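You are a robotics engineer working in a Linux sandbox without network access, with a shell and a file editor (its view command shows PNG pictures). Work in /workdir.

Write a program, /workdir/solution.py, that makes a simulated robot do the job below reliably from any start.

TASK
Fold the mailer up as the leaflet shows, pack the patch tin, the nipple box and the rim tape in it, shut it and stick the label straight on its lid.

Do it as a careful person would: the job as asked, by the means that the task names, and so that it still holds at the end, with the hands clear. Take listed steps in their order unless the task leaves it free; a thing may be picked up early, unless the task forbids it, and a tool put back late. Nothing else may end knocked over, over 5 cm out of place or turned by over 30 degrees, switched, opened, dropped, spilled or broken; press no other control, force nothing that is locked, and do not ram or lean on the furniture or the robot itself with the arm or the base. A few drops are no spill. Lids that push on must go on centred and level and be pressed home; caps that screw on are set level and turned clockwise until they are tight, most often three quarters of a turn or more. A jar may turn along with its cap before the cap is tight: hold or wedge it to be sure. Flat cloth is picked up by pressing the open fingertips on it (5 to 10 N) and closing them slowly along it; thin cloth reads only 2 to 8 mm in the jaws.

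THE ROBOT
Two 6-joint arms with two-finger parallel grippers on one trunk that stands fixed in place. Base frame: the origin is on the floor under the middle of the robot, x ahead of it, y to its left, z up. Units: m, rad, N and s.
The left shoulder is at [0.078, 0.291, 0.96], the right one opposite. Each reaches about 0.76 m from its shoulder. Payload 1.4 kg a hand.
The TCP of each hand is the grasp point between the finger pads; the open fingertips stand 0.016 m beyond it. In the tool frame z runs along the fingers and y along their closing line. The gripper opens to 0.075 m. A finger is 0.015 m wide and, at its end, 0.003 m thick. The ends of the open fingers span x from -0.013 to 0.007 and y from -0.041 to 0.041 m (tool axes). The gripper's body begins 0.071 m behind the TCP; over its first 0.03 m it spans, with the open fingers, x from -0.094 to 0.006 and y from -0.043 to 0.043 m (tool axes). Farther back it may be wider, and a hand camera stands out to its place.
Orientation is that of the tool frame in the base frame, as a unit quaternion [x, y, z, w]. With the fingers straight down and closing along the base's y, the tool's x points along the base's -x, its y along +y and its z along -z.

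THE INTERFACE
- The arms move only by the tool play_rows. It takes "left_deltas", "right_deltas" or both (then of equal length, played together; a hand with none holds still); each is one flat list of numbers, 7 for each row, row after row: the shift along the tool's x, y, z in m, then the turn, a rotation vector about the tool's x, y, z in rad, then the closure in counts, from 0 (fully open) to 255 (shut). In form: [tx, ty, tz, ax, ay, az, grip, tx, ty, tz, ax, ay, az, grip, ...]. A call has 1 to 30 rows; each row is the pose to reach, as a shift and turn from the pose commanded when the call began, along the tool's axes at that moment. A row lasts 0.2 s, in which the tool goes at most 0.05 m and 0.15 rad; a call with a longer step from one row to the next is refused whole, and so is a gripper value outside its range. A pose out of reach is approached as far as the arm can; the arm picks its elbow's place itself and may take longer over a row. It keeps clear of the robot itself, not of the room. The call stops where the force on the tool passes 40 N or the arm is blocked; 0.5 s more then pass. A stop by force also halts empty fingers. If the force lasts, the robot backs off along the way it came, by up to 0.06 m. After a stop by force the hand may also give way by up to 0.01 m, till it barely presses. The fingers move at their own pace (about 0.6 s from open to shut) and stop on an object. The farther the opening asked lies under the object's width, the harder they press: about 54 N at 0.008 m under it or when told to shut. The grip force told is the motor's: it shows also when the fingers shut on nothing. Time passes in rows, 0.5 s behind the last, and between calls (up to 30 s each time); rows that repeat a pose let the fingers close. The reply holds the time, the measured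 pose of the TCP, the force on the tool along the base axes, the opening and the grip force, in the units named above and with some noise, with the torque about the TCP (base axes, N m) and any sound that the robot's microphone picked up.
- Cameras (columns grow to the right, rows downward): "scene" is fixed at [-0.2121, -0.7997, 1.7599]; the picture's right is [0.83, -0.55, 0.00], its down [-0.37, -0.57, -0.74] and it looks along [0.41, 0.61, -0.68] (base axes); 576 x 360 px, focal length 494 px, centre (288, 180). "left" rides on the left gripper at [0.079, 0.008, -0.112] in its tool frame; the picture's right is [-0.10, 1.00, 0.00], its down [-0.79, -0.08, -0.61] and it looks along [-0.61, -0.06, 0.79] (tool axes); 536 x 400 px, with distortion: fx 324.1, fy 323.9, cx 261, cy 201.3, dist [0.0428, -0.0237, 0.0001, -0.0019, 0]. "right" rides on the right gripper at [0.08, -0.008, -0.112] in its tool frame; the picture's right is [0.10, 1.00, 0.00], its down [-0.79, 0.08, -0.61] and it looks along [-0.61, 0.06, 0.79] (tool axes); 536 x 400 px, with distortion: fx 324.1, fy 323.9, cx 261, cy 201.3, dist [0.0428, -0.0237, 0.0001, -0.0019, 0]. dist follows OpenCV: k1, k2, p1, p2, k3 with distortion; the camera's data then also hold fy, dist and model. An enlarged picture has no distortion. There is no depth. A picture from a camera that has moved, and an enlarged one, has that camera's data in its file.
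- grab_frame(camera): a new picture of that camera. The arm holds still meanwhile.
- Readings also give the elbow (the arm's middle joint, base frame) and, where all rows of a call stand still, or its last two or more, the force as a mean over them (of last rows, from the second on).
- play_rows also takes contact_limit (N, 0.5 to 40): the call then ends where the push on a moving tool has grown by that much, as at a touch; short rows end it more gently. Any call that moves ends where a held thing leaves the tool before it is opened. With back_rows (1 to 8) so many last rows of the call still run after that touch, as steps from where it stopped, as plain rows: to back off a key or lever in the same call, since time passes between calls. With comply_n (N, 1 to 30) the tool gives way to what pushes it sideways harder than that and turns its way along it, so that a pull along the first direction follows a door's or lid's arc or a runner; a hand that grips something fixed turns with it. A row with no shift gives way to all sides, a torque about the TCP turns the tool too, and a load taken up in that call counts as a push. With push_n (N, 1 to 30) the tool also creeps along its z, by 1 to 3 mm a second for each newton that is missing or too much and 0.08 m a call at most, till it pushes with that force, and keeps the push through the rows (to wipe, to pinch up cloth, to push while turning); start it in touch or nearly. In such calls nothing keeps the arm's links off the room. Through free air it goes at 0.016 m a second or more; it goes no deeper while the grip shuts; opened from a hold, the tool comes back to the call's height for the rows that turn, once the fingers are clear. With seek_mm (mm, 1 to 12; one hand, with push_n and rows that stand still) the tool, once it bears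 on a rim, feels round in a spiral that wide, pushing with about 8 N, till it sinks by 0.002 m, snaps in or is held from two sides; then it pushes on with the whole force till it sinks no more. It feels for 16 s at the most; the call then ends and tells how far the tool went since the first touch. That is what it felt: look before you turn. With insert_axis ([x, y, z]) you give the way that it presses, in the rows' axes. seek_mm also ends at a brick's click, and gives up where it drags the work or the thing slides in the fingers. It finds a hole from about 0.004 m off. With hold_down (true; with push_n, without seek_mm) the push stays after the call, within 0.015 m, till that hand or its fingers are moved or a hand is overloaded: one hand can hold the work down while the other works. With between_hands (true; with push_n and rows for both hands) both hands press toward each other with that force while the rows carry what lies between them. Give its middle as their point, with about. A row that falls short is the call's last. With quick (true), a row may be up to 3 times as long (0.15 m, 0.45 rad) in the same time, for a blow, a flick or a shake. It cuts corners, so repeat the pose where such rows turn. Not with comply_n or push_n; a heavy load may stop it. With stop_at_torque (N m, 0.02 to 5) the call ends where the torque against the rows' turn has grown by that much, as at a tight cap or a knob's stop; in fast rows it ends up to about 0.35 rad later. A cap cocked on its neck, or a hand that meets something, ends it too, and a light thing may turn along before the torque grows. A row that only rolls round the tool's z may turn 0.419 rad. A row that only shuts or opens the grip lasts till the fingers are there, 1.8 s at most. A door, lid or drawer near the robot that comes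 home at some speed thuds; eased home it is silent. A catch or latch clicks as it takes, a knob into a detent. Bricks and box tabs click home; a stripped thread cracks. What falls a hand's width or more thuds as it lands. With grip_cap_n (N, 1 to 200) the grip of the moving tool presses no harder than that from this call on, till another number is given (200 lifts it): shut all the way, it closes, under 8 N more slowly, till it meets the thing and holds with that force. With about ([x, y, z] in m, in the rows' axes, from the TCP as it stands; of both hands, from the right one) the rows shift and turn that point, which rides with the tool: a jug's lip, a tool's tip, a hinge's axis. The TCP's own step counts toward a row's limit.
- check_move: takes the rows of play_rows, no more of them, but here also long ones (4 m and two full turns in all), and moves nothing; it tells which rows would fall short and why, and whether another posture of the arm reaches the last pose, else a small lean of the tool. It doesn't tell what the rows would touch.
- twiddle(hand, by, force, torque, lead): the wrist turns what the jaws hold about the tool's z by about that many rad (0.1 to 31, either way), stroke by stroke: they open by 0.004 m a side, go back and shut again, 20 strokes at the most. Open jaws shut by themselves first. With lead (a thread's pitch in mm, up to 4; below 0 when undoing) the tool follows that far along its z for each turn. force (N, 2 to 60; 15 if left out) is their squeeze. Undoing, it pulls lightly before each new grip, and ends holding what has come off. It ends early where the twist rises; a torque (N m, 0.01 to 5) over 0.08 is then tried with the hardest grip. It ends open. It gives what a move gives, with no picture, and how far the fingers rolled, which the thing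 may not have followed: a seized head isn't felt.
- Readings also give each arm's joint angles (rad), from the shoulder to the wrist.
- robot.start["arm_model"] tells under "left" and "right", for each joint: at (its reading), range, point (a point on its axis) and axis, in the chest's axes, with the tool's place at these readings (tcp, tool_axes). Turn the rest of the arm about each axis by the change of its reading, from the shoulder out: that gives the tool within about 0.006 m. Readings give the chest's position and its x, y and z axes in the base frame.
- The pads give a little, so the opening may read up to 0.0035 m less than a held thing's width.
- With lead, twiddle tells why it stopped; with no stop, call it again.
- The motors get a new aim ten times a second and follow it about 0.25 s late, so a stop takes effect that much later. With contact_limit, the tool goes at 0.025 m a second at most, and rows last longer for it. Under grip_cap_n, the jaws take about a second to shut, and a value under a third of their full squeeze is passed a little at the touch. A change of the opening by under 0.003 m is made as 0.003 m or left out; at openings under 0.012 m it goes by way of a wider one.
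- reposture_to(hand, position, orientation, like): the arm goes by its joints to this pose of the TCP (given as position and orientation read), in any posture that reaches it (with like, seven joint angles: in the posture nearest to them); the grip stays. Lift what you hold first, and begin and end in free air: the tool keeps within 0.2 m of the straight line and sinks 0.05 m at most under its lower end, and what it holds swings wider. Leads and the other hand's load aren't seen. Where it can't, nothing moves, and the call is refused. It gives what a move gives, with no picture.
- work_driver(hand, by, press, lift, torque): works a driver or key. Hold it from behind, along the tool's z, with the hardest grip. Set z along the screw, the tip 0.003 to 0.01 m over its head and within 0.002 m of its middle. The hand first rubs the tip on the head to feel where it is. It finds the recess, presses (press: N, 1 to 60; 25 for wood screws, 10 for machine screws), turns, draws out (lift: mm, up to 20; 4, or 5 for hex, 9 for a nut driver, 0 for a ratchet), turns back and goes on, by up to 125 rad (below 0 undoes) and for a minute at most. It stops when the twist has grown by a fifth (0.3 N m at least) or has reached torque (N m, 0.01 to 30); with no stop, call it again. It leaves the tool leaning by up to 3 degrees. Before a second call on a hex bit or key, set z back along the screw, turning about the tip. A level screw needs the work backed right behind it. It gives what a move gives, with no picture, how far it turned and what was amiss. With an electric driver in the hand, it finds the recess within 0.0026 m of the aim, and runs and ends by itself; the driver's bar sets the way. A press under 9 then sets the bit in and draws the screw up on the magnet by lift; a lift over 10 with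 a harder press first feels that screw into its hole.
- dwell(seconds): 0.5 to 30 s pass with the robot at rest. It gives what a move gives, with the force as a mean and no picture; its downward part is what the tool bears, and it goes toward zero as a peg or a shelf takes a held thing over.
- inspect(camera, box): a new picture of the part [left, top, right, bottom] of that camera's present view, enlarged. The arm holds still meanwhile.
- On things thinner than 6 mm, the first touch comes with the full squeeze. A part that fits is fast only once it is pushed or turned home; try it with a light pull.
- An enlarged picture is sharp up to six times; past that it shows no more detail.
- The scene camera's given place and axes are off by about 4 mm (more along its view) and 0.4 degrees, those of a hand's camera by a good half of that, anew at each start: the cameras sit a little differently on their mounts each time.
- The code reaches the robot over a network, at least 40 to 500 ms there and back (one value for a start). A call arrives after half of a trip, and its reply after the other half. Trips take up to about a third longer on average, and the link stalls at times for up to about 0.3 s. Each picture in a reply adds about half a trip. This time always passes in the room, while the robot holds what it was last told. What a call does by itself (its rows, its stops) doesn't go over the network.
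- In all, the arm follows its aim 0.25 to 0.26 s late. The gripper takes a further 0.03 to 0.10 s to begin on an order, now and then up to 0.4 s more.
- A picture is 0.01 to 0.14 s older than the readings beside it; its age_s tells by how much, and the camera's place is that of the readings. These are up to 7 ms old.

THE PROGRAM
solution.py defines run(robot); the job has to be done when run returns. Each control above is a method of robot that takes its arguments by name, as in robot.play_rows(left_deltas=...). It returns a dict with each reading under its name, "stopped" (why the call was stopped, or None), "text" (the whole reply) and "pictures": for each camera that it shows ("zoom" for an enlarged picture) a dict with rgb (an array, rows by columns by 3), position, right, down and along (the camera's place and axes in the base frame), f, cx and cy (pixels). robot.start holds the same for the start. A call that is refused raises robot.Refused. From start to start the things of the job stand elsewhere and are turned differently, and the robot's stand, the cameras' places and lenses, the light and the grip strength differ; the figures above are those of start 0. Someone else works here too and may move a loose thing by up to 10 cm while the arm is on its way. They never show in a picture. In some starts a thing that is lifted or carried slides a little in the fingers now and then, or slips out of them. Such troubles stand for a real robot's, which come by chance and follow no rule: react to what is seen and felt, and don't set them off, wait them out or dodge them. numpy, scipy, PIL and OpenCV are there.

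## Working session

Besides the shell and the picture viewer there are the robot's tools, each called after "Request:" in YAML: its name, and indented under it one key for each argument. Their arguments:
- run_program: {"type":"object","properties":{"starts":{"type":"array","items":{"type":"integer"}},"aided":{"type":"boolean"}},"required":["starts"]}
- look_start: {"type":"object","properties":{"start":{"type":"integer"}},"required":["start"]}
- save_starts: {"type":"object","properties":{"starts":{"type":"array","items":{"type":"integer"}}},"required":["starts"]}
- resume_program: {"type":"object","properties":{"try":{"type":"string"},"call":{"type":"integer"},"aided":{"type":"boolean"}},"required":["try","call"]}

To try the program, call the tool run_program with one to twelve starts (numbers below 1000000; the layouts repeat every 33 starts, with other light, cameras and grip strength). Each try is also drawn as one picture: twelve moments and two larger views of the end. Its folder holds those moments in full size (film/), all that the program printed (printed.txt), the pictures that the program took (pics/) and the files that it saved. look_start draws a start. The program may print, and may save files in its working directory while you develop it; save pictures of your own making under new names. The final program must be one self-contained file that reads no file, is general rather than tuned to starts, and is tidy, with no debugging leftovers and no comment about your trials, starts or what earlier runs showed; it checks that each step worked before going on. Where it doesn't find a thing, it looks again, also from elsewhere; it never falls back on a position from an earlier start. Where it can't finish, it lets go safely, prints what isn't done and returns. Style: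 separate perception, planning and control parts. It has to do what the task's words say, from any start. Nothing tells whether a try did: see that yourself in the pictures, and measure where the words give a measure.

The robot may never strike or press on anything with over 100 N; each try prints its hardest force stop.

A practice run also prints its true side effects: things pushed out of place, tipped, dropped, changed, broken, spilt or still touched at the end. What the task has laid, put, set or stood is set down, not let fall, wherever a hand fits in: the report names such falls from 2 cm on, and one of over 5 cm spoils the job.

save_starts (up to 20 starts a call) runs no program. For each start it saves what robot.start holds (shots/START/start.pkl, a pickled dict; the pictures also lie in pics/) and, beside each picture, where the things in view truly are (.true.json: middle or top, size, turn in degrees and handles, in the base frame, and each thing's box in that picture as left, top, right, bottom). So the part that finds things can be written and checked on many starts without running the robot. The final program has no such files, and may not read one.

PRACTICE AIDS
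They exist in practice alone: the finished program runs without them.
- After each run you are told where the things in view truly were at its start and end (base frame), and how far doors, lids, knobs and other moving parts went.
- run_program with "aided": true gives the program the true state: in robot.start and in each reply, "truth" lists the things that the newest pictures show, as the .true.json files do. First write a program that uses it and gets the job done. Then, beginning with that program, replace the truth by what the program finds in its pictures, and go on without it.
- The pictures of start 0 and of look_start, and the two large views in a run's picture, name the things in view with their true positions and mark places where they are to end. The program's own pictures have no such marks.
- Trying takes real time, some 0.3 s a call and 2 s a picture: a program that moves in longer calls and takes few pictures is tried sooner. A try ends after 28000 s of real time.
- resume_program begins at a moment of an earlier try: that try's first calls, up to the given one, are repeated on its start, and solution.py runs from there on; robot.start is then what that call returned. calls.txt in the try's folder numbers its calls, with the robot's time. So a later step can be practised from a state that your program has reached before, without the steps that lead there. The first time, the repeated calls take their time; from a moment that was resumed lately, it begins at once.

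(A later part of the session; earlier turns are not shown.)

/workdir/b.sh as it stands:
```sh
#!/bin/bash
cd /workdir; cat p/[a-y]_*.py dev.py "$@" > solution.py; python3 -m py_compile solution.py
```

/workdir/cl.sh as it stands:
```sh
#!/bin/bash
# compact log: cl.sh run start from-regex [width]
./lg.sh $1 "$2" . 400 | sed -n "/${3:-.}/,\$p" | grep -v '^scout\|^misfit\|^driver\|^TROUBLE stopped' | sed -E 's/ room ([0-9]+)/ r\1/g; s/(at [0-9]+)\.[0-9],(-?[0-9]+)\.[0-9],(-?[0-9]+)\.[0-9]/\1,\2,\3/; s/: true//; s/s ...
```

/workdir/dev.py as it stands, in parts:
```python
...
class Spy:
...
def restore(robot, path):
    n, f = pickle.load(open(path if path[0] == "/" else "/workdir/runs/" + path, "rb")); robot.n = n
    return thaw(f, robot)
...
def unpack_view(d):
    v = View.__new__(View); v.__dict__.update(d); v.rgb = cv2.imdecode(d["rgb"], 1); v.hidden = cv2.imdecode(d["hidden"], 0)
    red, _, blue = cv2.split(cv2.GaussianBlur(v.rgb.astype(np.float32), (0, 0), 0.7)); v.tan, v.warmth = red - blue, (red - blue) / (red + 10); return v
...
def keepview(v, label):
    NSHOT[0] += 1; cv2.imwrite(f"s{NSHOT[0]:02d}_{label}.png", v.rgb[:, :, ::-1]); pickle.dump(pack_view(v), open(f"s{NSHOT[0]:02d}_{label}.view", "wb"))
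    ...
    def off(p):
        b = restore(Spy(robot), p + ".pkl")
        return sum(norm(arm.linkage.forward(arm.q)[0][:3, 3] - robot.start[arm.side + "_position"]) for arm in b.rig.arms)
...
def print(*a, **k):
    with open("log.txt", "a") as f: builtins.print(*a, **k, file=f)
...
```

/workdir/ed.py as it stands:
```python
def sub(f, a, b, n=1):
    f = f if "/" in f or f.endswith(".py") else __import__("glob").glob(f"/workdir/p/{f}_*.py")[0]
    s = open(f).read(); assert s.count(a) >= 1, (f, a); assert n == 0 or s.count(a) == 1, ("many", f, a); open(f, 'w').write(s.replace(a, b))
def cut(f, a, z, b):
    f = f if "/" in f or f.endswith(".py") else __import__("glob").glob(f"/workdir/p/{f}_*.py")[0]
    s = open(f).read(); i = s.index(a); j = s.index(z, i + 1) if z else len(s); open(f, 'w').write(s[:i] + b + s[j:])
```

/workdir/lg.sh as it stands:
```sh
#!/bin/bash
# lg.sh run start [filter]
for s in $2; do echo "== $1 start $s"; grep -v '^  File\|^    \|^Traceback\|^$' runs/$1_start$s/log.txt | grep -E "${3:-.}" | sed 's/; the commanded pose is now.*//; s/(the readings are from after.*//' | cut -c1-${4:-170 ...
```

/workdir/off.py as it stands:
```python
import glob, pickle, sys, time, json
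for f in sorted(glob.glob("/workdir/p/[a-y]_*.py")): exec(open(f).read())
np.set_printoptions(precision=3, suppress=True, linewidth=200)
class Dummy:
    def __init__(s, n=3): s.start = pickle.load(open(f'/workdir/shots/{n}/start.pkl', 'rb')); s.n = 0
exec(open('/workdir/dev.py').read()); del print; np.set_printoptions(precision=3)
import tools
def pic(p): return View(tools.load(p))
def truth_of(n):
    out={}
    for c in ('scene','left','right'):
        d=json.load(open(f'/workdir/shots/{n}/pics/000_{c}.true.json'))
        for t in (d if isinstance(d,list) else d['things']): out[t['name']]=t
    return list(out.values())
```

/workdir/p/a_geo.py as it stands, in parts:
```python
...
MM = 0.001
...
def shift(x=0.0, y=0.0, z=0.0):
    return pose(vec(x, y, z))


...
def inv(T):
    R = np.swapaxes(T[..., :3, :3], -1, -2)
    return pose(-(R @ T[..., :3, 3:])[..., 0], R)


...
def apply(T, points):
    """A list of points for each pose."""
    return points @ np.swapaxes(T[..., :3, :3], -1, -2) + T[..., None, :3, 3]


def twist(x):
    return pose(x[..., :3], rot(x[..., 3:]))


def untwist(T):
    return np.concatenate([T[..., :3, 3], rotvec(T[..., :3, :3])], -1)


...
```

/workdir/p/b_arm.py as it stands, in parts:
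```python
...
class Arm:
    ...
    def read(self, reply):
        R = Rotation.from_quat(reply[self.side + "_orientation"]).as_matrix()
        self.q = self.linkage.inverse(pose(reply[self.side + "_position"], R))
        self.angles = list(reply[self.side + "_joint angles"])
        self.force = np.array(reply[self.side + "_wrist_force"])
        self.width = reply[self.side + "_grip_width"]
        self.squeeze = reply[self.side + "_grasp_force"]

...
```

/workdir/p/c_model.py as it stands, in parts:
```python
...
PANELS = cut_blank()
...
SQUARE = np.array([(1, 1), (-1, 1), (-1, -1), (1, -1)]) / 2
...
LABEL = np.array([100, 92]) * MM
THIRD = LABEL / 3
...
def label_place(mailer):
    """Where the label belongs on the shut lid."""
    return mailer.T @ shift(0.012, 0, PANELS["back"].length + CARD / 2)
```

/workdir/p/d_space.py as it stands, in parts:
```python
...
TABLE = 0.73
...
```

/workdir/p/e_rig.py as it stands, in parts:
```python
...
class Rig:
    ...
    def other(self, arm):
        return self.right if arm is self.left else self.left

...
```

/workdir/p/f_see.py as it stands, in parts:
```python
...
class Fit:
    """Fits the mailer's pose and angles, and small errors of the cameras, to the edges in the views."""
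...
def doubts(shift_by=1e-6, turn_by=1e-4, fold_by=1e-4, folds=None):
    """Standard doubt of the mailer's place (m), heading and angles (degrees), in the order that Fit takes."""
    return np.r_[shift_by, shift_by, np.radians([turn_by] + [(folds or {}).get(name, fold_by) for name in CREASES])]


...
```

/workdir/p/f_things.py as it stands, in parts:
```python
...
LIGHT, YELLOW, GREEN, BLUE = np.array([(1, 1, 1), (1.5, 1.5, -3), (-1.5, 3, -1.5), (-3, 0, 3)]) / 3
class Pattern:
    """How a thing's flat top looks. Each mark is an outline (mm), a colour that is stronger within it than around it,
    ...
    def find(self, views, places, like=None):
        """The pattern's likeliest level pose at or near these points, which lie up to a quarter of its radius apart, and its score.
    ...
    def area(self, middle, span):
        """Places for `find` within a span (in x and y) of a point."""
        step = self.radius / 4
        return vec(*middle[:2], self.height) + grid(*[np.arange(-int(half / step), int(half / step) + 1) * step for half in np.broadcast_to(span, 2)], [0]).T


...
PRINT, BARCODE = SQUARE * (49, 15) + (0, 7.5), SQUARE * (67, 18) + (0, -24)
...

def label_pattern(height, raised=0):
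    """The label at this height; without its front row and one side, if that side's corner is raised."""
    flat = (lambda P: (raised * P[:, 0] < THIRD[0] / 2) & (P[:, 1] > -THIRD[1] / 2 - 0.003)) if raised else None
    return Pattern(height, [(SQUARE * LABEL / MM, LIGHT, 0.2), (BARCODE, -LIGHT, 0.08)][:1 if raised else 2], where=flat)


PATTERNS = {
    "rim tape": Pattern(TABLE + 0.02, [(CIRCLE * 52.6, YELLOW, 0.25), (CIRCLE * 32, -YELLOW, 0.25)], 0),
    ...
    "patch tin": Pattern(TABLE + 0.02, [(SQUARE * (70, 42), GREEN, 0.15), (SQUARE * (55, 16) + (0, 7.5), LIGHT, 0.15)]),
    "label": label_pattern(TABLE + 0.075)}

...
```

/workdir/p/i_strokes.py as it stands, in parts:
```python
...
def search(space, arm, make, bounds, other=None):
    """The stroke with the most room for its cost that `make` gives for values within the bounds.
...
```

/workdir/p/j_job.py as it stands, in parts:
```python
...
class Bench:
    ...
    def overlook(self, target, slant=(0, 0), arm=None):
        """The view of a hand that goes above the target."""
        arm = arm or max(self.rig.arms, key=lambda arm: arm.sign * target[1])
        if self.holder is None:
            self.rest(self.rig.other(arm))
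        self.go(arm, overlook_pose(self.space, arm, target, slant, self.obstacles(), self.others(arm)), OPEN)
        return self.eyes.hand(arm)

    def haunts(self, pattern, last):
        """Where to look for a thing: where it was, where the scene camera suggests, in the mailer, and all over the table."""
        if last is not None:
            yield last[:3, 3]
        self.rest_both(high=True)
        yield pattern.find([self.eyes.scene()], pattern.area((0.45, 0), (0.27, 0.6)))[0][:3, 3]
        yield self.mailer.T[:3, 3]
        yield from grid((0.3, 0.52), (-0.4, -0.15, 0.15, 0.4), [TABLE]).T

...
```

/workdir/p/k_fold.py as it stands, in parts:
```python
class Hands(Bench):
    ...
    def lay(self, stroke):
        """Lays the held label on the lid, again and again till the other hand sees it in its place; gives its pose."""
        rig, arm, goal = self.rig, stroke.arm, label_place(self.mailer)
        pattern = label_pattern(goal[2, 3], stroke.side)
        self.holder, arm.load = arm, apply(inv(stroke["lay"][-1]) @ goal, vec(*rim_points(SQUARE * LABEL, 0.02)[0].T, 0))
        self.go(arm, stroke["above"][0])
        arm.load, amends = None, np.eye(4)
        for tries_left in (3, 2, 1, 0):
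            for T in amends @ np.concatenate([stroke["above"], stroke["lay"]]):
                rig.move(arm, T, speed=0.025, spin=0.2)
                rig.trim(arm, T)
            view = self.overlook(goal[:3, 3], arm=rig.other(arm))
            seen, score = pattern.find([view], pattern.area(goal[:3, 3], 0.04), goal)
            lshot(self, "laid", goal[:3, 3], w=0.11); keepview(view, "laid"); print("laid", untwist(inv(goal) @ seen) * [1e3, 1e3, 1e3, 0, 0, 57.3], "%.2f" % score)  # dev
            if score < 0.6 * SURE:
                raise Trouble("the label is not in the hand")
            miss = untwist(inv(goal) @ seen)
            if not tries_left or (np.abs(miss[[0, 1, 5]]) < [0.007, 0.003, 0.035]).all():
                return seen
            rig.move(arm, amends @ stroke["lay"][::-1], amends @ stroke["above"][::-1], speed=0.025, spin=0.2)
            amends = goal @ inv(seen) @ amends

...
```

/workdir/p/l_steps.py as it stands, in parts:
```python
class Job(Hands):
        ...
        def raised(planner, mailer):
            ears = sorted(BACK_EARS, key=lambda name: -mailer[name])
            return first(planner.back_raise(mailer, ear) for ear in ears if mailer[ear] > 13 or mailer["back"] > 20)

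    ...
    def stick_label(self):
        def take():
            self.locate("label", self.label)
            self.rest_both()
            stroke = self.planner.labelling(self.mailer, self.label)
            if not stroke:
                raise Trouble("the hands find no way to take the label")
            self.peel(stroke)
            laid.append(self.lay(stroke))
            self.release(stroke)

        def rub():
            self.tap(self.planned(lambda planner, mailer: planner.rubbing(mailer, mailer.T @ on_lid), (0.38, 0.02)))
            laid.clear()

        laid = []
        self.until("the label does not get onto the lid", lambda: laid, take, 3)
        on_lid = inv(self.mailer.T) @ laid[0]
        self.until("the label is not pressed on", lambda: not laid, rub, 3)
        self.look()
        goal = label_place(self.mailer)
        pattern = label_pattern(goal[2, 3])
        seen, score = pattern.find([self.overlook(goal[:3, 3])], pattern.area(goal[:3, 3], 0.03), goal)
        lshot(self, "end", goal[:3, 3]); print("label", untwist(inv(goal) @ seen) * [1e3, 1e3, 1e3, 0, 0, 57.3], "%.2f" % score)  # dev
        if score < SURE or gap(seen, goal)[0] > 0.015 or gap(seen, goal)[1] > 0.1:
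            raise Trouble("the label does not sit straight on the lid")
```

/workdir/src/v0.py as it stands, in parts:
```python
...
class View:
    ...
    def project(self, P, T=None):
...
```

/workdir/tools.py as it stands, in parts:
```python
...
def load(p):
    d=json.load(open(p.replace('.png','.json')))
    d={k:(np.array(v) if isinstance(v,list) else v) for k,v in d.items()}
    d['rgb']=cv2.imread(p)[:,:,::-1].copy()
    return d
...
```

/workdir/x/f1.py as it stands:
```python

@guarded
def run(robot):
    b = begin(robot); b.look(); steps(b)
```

View /workdir/v/a.png

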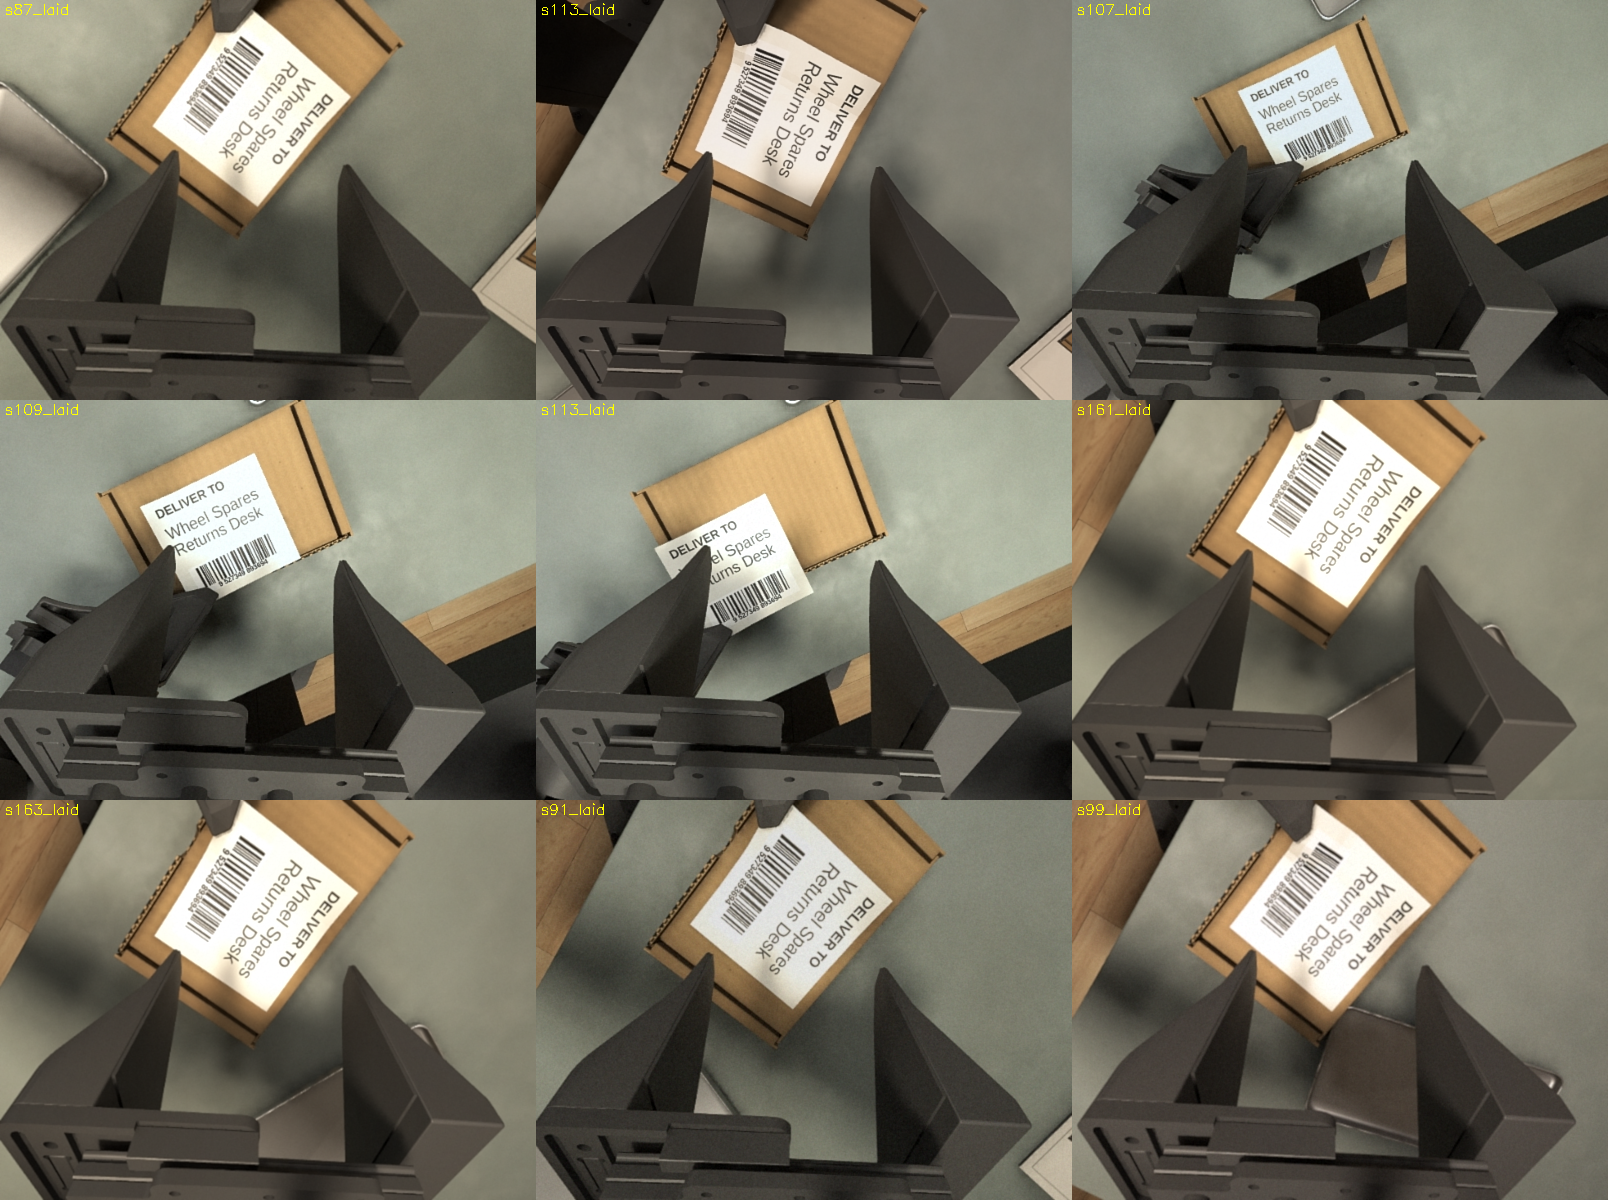

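```bash
cd /workdir && export OMP_NUM_THREADS=1 OPENBLAS_NUM_THREADS=1 && sed -n '/^SHUT/p;/"lid"/p' p/c_model.py && cat > t_s.py <<'EOF'
exec(open('off.py').read())
import os, re
def label_pattern2(height, raised=0):
    flat = (lambda P: (raised * P[:, 0] < THIRD[0] / 2) & (P[:, 1] > -THIRD[1] / 2 - 0.003)) if raised else None
    return Pattern(height, [(SQUARE * LABEL / MM, LIGHT, 0.15), (SQUARE * LABEL / MM, BLUE, 0.12)], where=flat)
tiles=[]
for f in sorted(glob.glob('runs/0*/s*_laid.view')):
    d=os.path.dirname(f); n=int(re.search(r's(\d+)_laid',f)[1])
    st=max((p for p in glob.glob(d+'/s*.pkl') if int(re.search(r's(\d+)\.pkl',p)[1])<n), key=lambda p:int(re.search(r's(\d+)\.pkl',p)[1]))
    b=restore(Dummy(), st[5:]); v=unpack_view(pickle.load(open(f,'rb')))
    goal=label_place(b.mailer); out=[]
    mid=goal@shift(-0.012)
    lid=Pattern(goal[2,3],[(SQUARE*(153.4,112),-BLUE,0.15)], where=lambda P: P[:,1]>-0.05)
    L,s=lid.find([v],lid.area(mid[:3,3],0.03),mid); out.append((untwist(inv(mid)@L)[[0,1,5]]*[1e3,1e3,57.3],round(s,2)))
    for mk in (label_pattern,label_pattern2):
        p=mk(goal[2,3],-1); seen,s=p.find([v],p.area(goal[:3,3],0.04),goal); out.append((untwist(inv(goal)@seen)[[0,1,5]]*[1e3,1e3,57.3],round(s,2)))
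    print(f[5:],*[f"{np.round(a,1)} {s}" for a,s in out])
    im=cv2.resize(v.rgb[:,:,::-1],None,fx=2,fy=2)
    for P,c in ((apply(L,lid.points),(0,255,0)),(apply(seen,p.points),(0,0,255))):
        for x in v.project(P): cv2.circle(im,tuple(int(round(u*2+0.5)) for u in x),2,c,-1)
    tiles.append(im[:520,160:860])
cv2.imwrite('v/a.png',np.vstack([np.hstack([tiles[i] for i in r]) for r in ((1,2),(5,9))]))
EOF
python3 t_s.py
```

```text
        "lid": Panel("back", (0, 129.2), (0, 1), whole([(76.6, 129.2), (76.6, 237.5)])),
        "flap": Panel("lid", (0, 237.5), (0, 1),
        panels["wing", side] = Panel("lid", (76.6 * side, 194), (side, 0), np.array(wing) * [side, 1])
SHUT = {"lid": 90, "flap": 90, ("wing", 1): 90, ("wing", -1): 90}
SHUT = {"lid": 90, "flap": 90, ("wing", 1): 90, ("wing", -1): 90}
079_start10/s87_laid.view [-0.4 -0.8 -0.8] 0.86 [-1.9  4.8  0.6] 0.86 [-2.   5.   0.3] 0.73
089_start1/s113_laid.view [-4.  -2.3 -0.9] 0.79 [-2.1  1.1 -0.4] 0.87 [-1.9  1.3 -0.6] 0.71
089_start11/s107_laid.view [-0.9  1.  -0. ] 0.81 [14.2 10.4  0. ] 0.83 [-9.3  0.1  1. ] 0.82
089_start11/s109_laid.view [-0.1  0.9 -0. ] 0.85 [15.3 10.6 -0.5] 0.78 [-22.2 -10.4   0.7] 0.83
089_start11/s111_laid.view [11.9  0.8 -0. ] 0.7 [14.8 10.3 -0.3] 0.78 [-37.1 -21.4   1.4] 0.77
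089_start11/s113_laid.view [11.9  0.7 -0. ] 0.67 [14.8 10.3 -0.4] 0.77 [-52.1 -31.4   2.2] 0.83
089_start3/s161_laid.view [ 1.  -1.1 -0.1] 0.84 [-5.9  4.6  0.8] 0.87 [-5.9  4.5  0.8] 0.82
089_start3/s163_laid.view [ 1. -1.  0.] 0.84 [0.  1.5 0.6] 0.87 [0.1 1.5 0.6] 0.76
089_start6/s91_laid.view [ 0.6 -0.8  0. ] 0.83 [-5.   1.7 -0.9] 0.87 [-4.7  1.6 -0.7] 0.75
089_start7/s99_laid.view [ 0.4 -2.1  0. ] 0.84 [-1.2  1.7 -1.3] 0.84 [-0.9  1.7 -1.3] 0.74
```

View /workdir/v/a.png

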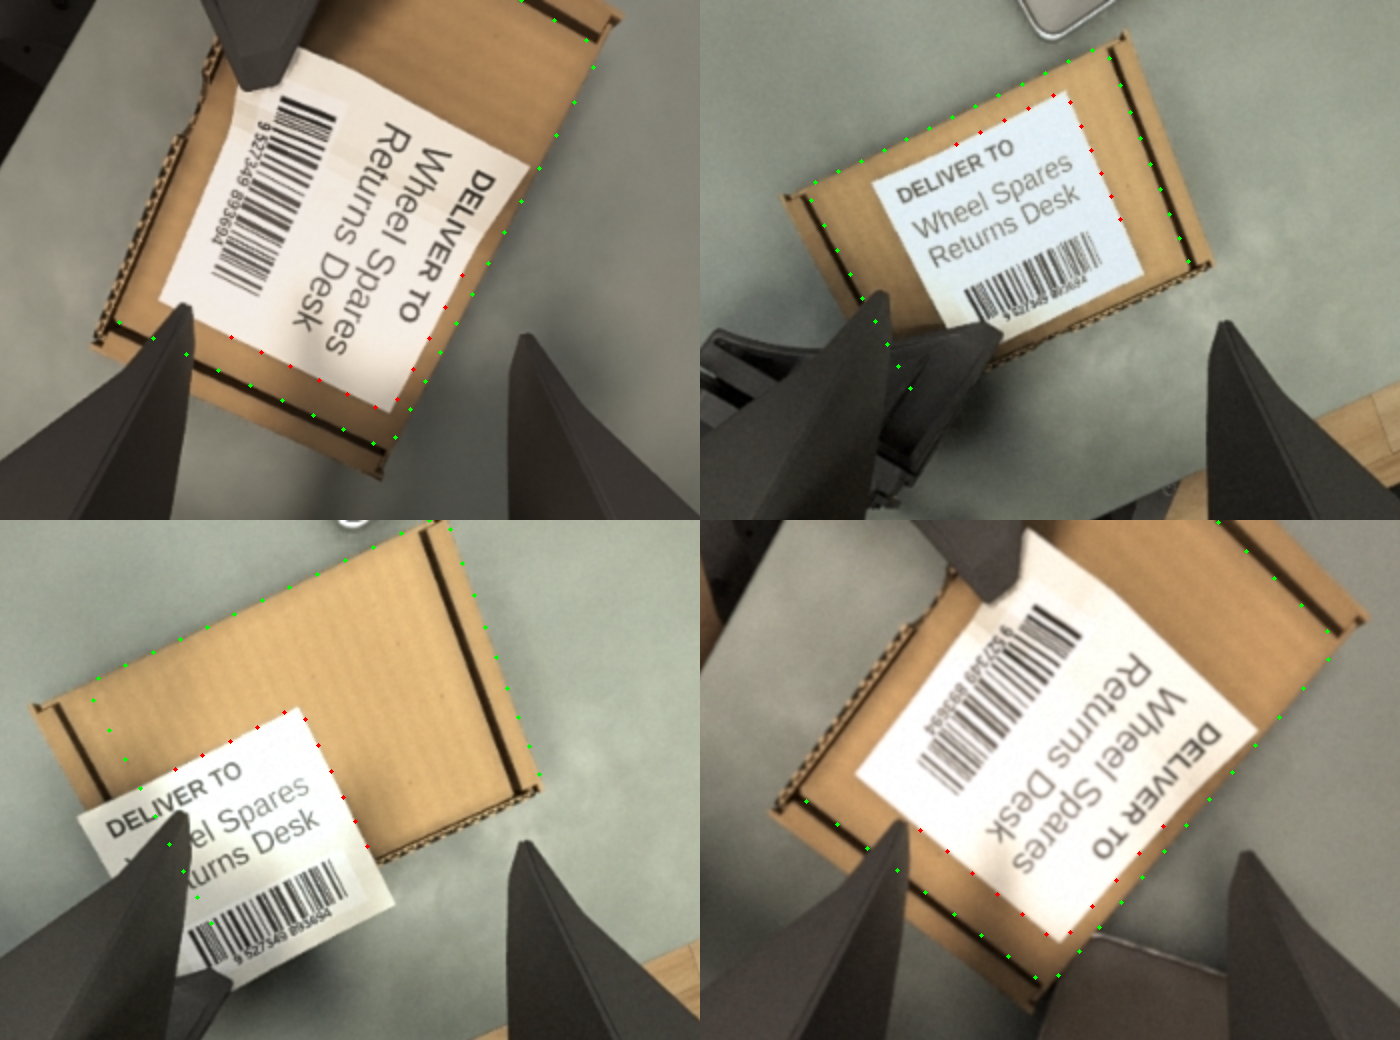

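```bash
cd /workdir && export OMP_NUM_THREADS=1 OPENBLAS_NUM_THREADS=1 && grep -n "doubt" p/f_see.py | head -3; python3 - <<'EOF'
exec(open('t_s.py').read().split('tiles=[]')[0])
for f in sorted(glob.glob('runs/0*/s*_laid.view')):
    d=os.path.dirname(f); n=int(re.search(r's(\d+)_laid',f)[1])
    st=max((p for p in glob.glob(d+'/s*.pkl') if int(re.search(r's(\d+)\.pkl',p)[1])<n), key=lambda p:int(re.search(r's(\d+)\.pkl',p)[1]))
    b=restore(Dummy(), st[5:]); v=unpack_view(pickle.load(open(f,'rb')))
    goal=label_place(b.mailer); out=[]
    p=label_pattern2(goal[2,3],-1)
    seen,s=p.find([v],p.area(goal[:3,3],0.04),goal); out.append((untwist(inv(goal)@seen)[[0,1,5]]*[1e3,1e3,57.3],round(s,2)))
    fit=Fit(b.mailer,[v],doubts(0.004,1.5)); v.T=b.mailer.T@inv(fit.mailer.T)@v.T@twist(fit.cameras[0])
    seen,s=p.find([v],p.area(goal[:3,3],0.04),goal); out.append((untwist(inv(goal)@seen)[[0,1,5]]*[1e3,1e3,57.3],round(s,2)))
    print(f[5:],*[f"{np.round(a,1)} {s}" for a,s in out], fit.found.sum(), fit.expected.sum())
EOF
for s in 1 3 6 7; do ./cl.sh 089 $s '== stick_label' 150 | tail -8; done
```

```text
18:        self.doubt = np.r_[[0.001] * 3, [0.003] * 3]
160:    def __init__(self, guess, views, doubt, reaches=(6, 4, 3, 2, 1.5, 1.2, 1.2), cameras=None):
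162:        prior = 1 / np.concatenate([doubt] + [view.doubt for view in views]) ** 2
079_start10/s87_laid.view [-2.   5.   0.3] 0.73 [-1.8  6.2  0.9] 0.73 152 200
089_start1/s113_laid.view [-1.9  1.3 -0.6] 0.71 [ 1.7  3.7 -0.5] 0.71 139 171
089_start11/s107_laid.view [-9.3  0.1  1. ] 0.82 [-8.4 -0.2  1.3] 0.82 187 236
089_start11/s109_laid.view [-22.2 -10.4   0.7] 0.83 [-22.3 -11.    1.3] 0.83 169 237
089_start11/s111_laid.view [-37.1 -21.4   1.4] 0.77 [-36.5 -22.2   2.2] 0.78 171 248
089_start11/s113_laid.view [-52.1 -31.4   2.2] 0.83 [-51.5 -32.1   2.7] 0.83 171 258
089_start3/s161_laid.view [-5.9  4.5  0.8] 0.82 [-7.   5.9  0.9] 0.82 153 194
089_start3/s163_laid.view [0.1 1.5 0.6] 0.76 [-0.8  2.7  0.9] 0.76 152 191
089_start6/s91_laid.view [-4.7  1.6 -0.7] 0.75 [-5.8  3.1 -1. ] 0.75 161 205
089_start7/s99_laid.view [-0.9  1.7 -1.3] 0.74 [-1.3  4.4 -1. ] 0.74 154 203
 laid true label [14.4 -0.4 86.5] yaw -0.0 3 [0.802,0.833]
laid [-2.1 1.1 0. 0. 0. -0.4] 0.87
 released true label [10.3 -0.8 73.5] yaw -0.0 3 [0.802,0.808]
tap left lid [0.0,-0.011,0.692] r41 
[1174] t=1897 s115: at 374,136,9 0.62 
 end true label [12.6 -0.6 72.5] yaw -0.0 2 [0.802,0.806]
label [ 2.4 1.4 0. 0. 0. -0.9] 0.74
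== DONE
 laid true label [15.8 6.8 85.5] yaw 0.1 7 [0.805,0.83]
laid [0. 1.5 0. 0. 0. 0.6] 0.87
 released true label [14.8 6.8 76.5] yaw 0.1 10 [0.802,0.814]
tap right lid [0.0,-0.009,0.724] r38 
[1375] t=2468 s165: at 385,-131,-1 0.58 
 end true label [14.9 7.1 72.5] yaw -0.9 2 [0.802,0.806]
label [ 0.6 1.5 0. 0. 0. -0.9] 0.71
== DONE
 laid true label [ 8.3 3.6 84.5] yaw -1.1 8 [0.803,0.829]
laid [-5. 1.7 0. 0. 0. -0.9] 0.87
 released true label [ 4.3 3.3 72.5] yaw -2.1 2 [0.802,0.807]
tap right lid [0.0,-0.009,0.404] r43 
[984] t=1606 s93: at 389,-111,-4 0.59 
 end true label [ 4. 2.9 72.5] yaw -2.3 2 [0.802,0.806]
label [-4.1 1.9 0. 0. 0. -1.7] 0.70
== DONE
 laid true label [16.7 7.5 88.5] yaw -1.5 6 [0.803,0.837]
laid [-1.2 1.7 0. 0. 0. -1.3] 0.84
 released true label [12.7 7.1 76.5] yaw -1.5 10 [0.802,0.814]
tap right lid [0.0,-0.002,0.861] r39 
[1071] t=1738 s101: at 376,-127,-4 0.58 
 end true label [12.5 8.2 72.5] yaw -2.5 2 [0.802,0.806]
label [-1.7 2.1 0. 0. 0. -2.1] 0.72
== DONE
```

```bash
cd /workdir && cat > /tmp/e1.py <<'EOF'
from ed import *
cut('p/f_things.py', 'def label_pattern(', 'PATTERNS = {', '''def laid_label(height, raised):
    """The label on the tan lid at this height; without its front row and one side, if that side's corner is raised."""
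    flat = (lambda P: (raised * P[:, 0] < THIRD[0] / 2) & (P[:, 1] > -THIRD[1] / 2 - 0.003)) if raised else None
    return Pattern(height, [(SQUARE * LABEL / MM, LIGHT, 0.15), (SQUARE * LABEL / MM, BLUE, 0.12)], where=flat)


''')
sub('p/f_things.py', '"label": label_pattern(TABLE + 0.075)}', '"label": Pattern(TABLE + 0.075, [(SQUARE * LABEL / MM, LIGHT, 0.2), (BARCODE, -LIGHT, 0.08)])}')
sub('c', 'shift(0.012, 0, PANELS["back"]', 'shift(0.012, 0.001, PANELS["back"]')
sub('j', '''    def haunts(self''', '''    def sight_label(self, raised=0, arm=None):
        """The label's pose on the lid, and its score. The mailer in the same picture tells how the camera is off."""
        goal = label_place(self.mailer)
        view, pattern = self.overlook(goal[:3, 3], arm=arm), laid_label(goal[2, 3], raised)
        fit = Fit(self.mailer, [view], doubts(0.004, 1.5))
        view.T = self.mailer.T @ inv(fit.mailer.T) @ view.T @ twist(fit.cameras[0])
        keepview(view, "laid")  # dev
        return pattern.find([view], pattern.area(goal[:3, 3], 0.04), goal)

    def haunts(self''')
sub('k', '''        pattern = label_pattern(goal[2, 3], stroke.side)
''', '')
sub('k', '''            view = self.overlook(goal[:3, 3], arm=rig.other(arm))
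            seen, score = pattern.find([view], pattern.area(goal[:3, 3], 0.04), goal)
''', '''            seen, score = self.sight_label(stroke.side, rig.other(arm))
''')
sub('k', ''' keepview(view, "laid");''', '')
sub('k', '''[0.007, 0.003, 0.035]''', '''[0.006, 0.003, 0.03]''')
sub('l', '''        goal = label_place(self.mailer)
        pattern = label_pattern(goal[2, 3])
        seen, score = pattern.find([self.overlook(goal[:3, 3])], pattern.area(goal[:3, 3], 0.03), goal)
''', '''        goal, (seen, score) = label_place(self.mailer), self.sight_label()
''')
EOF
PYTHONPATH=/workdir python3 /tmp/e1.py; ./b.sh x/f1.py; grep -n label_pattern p/*.py
```

```text
(no output)
```

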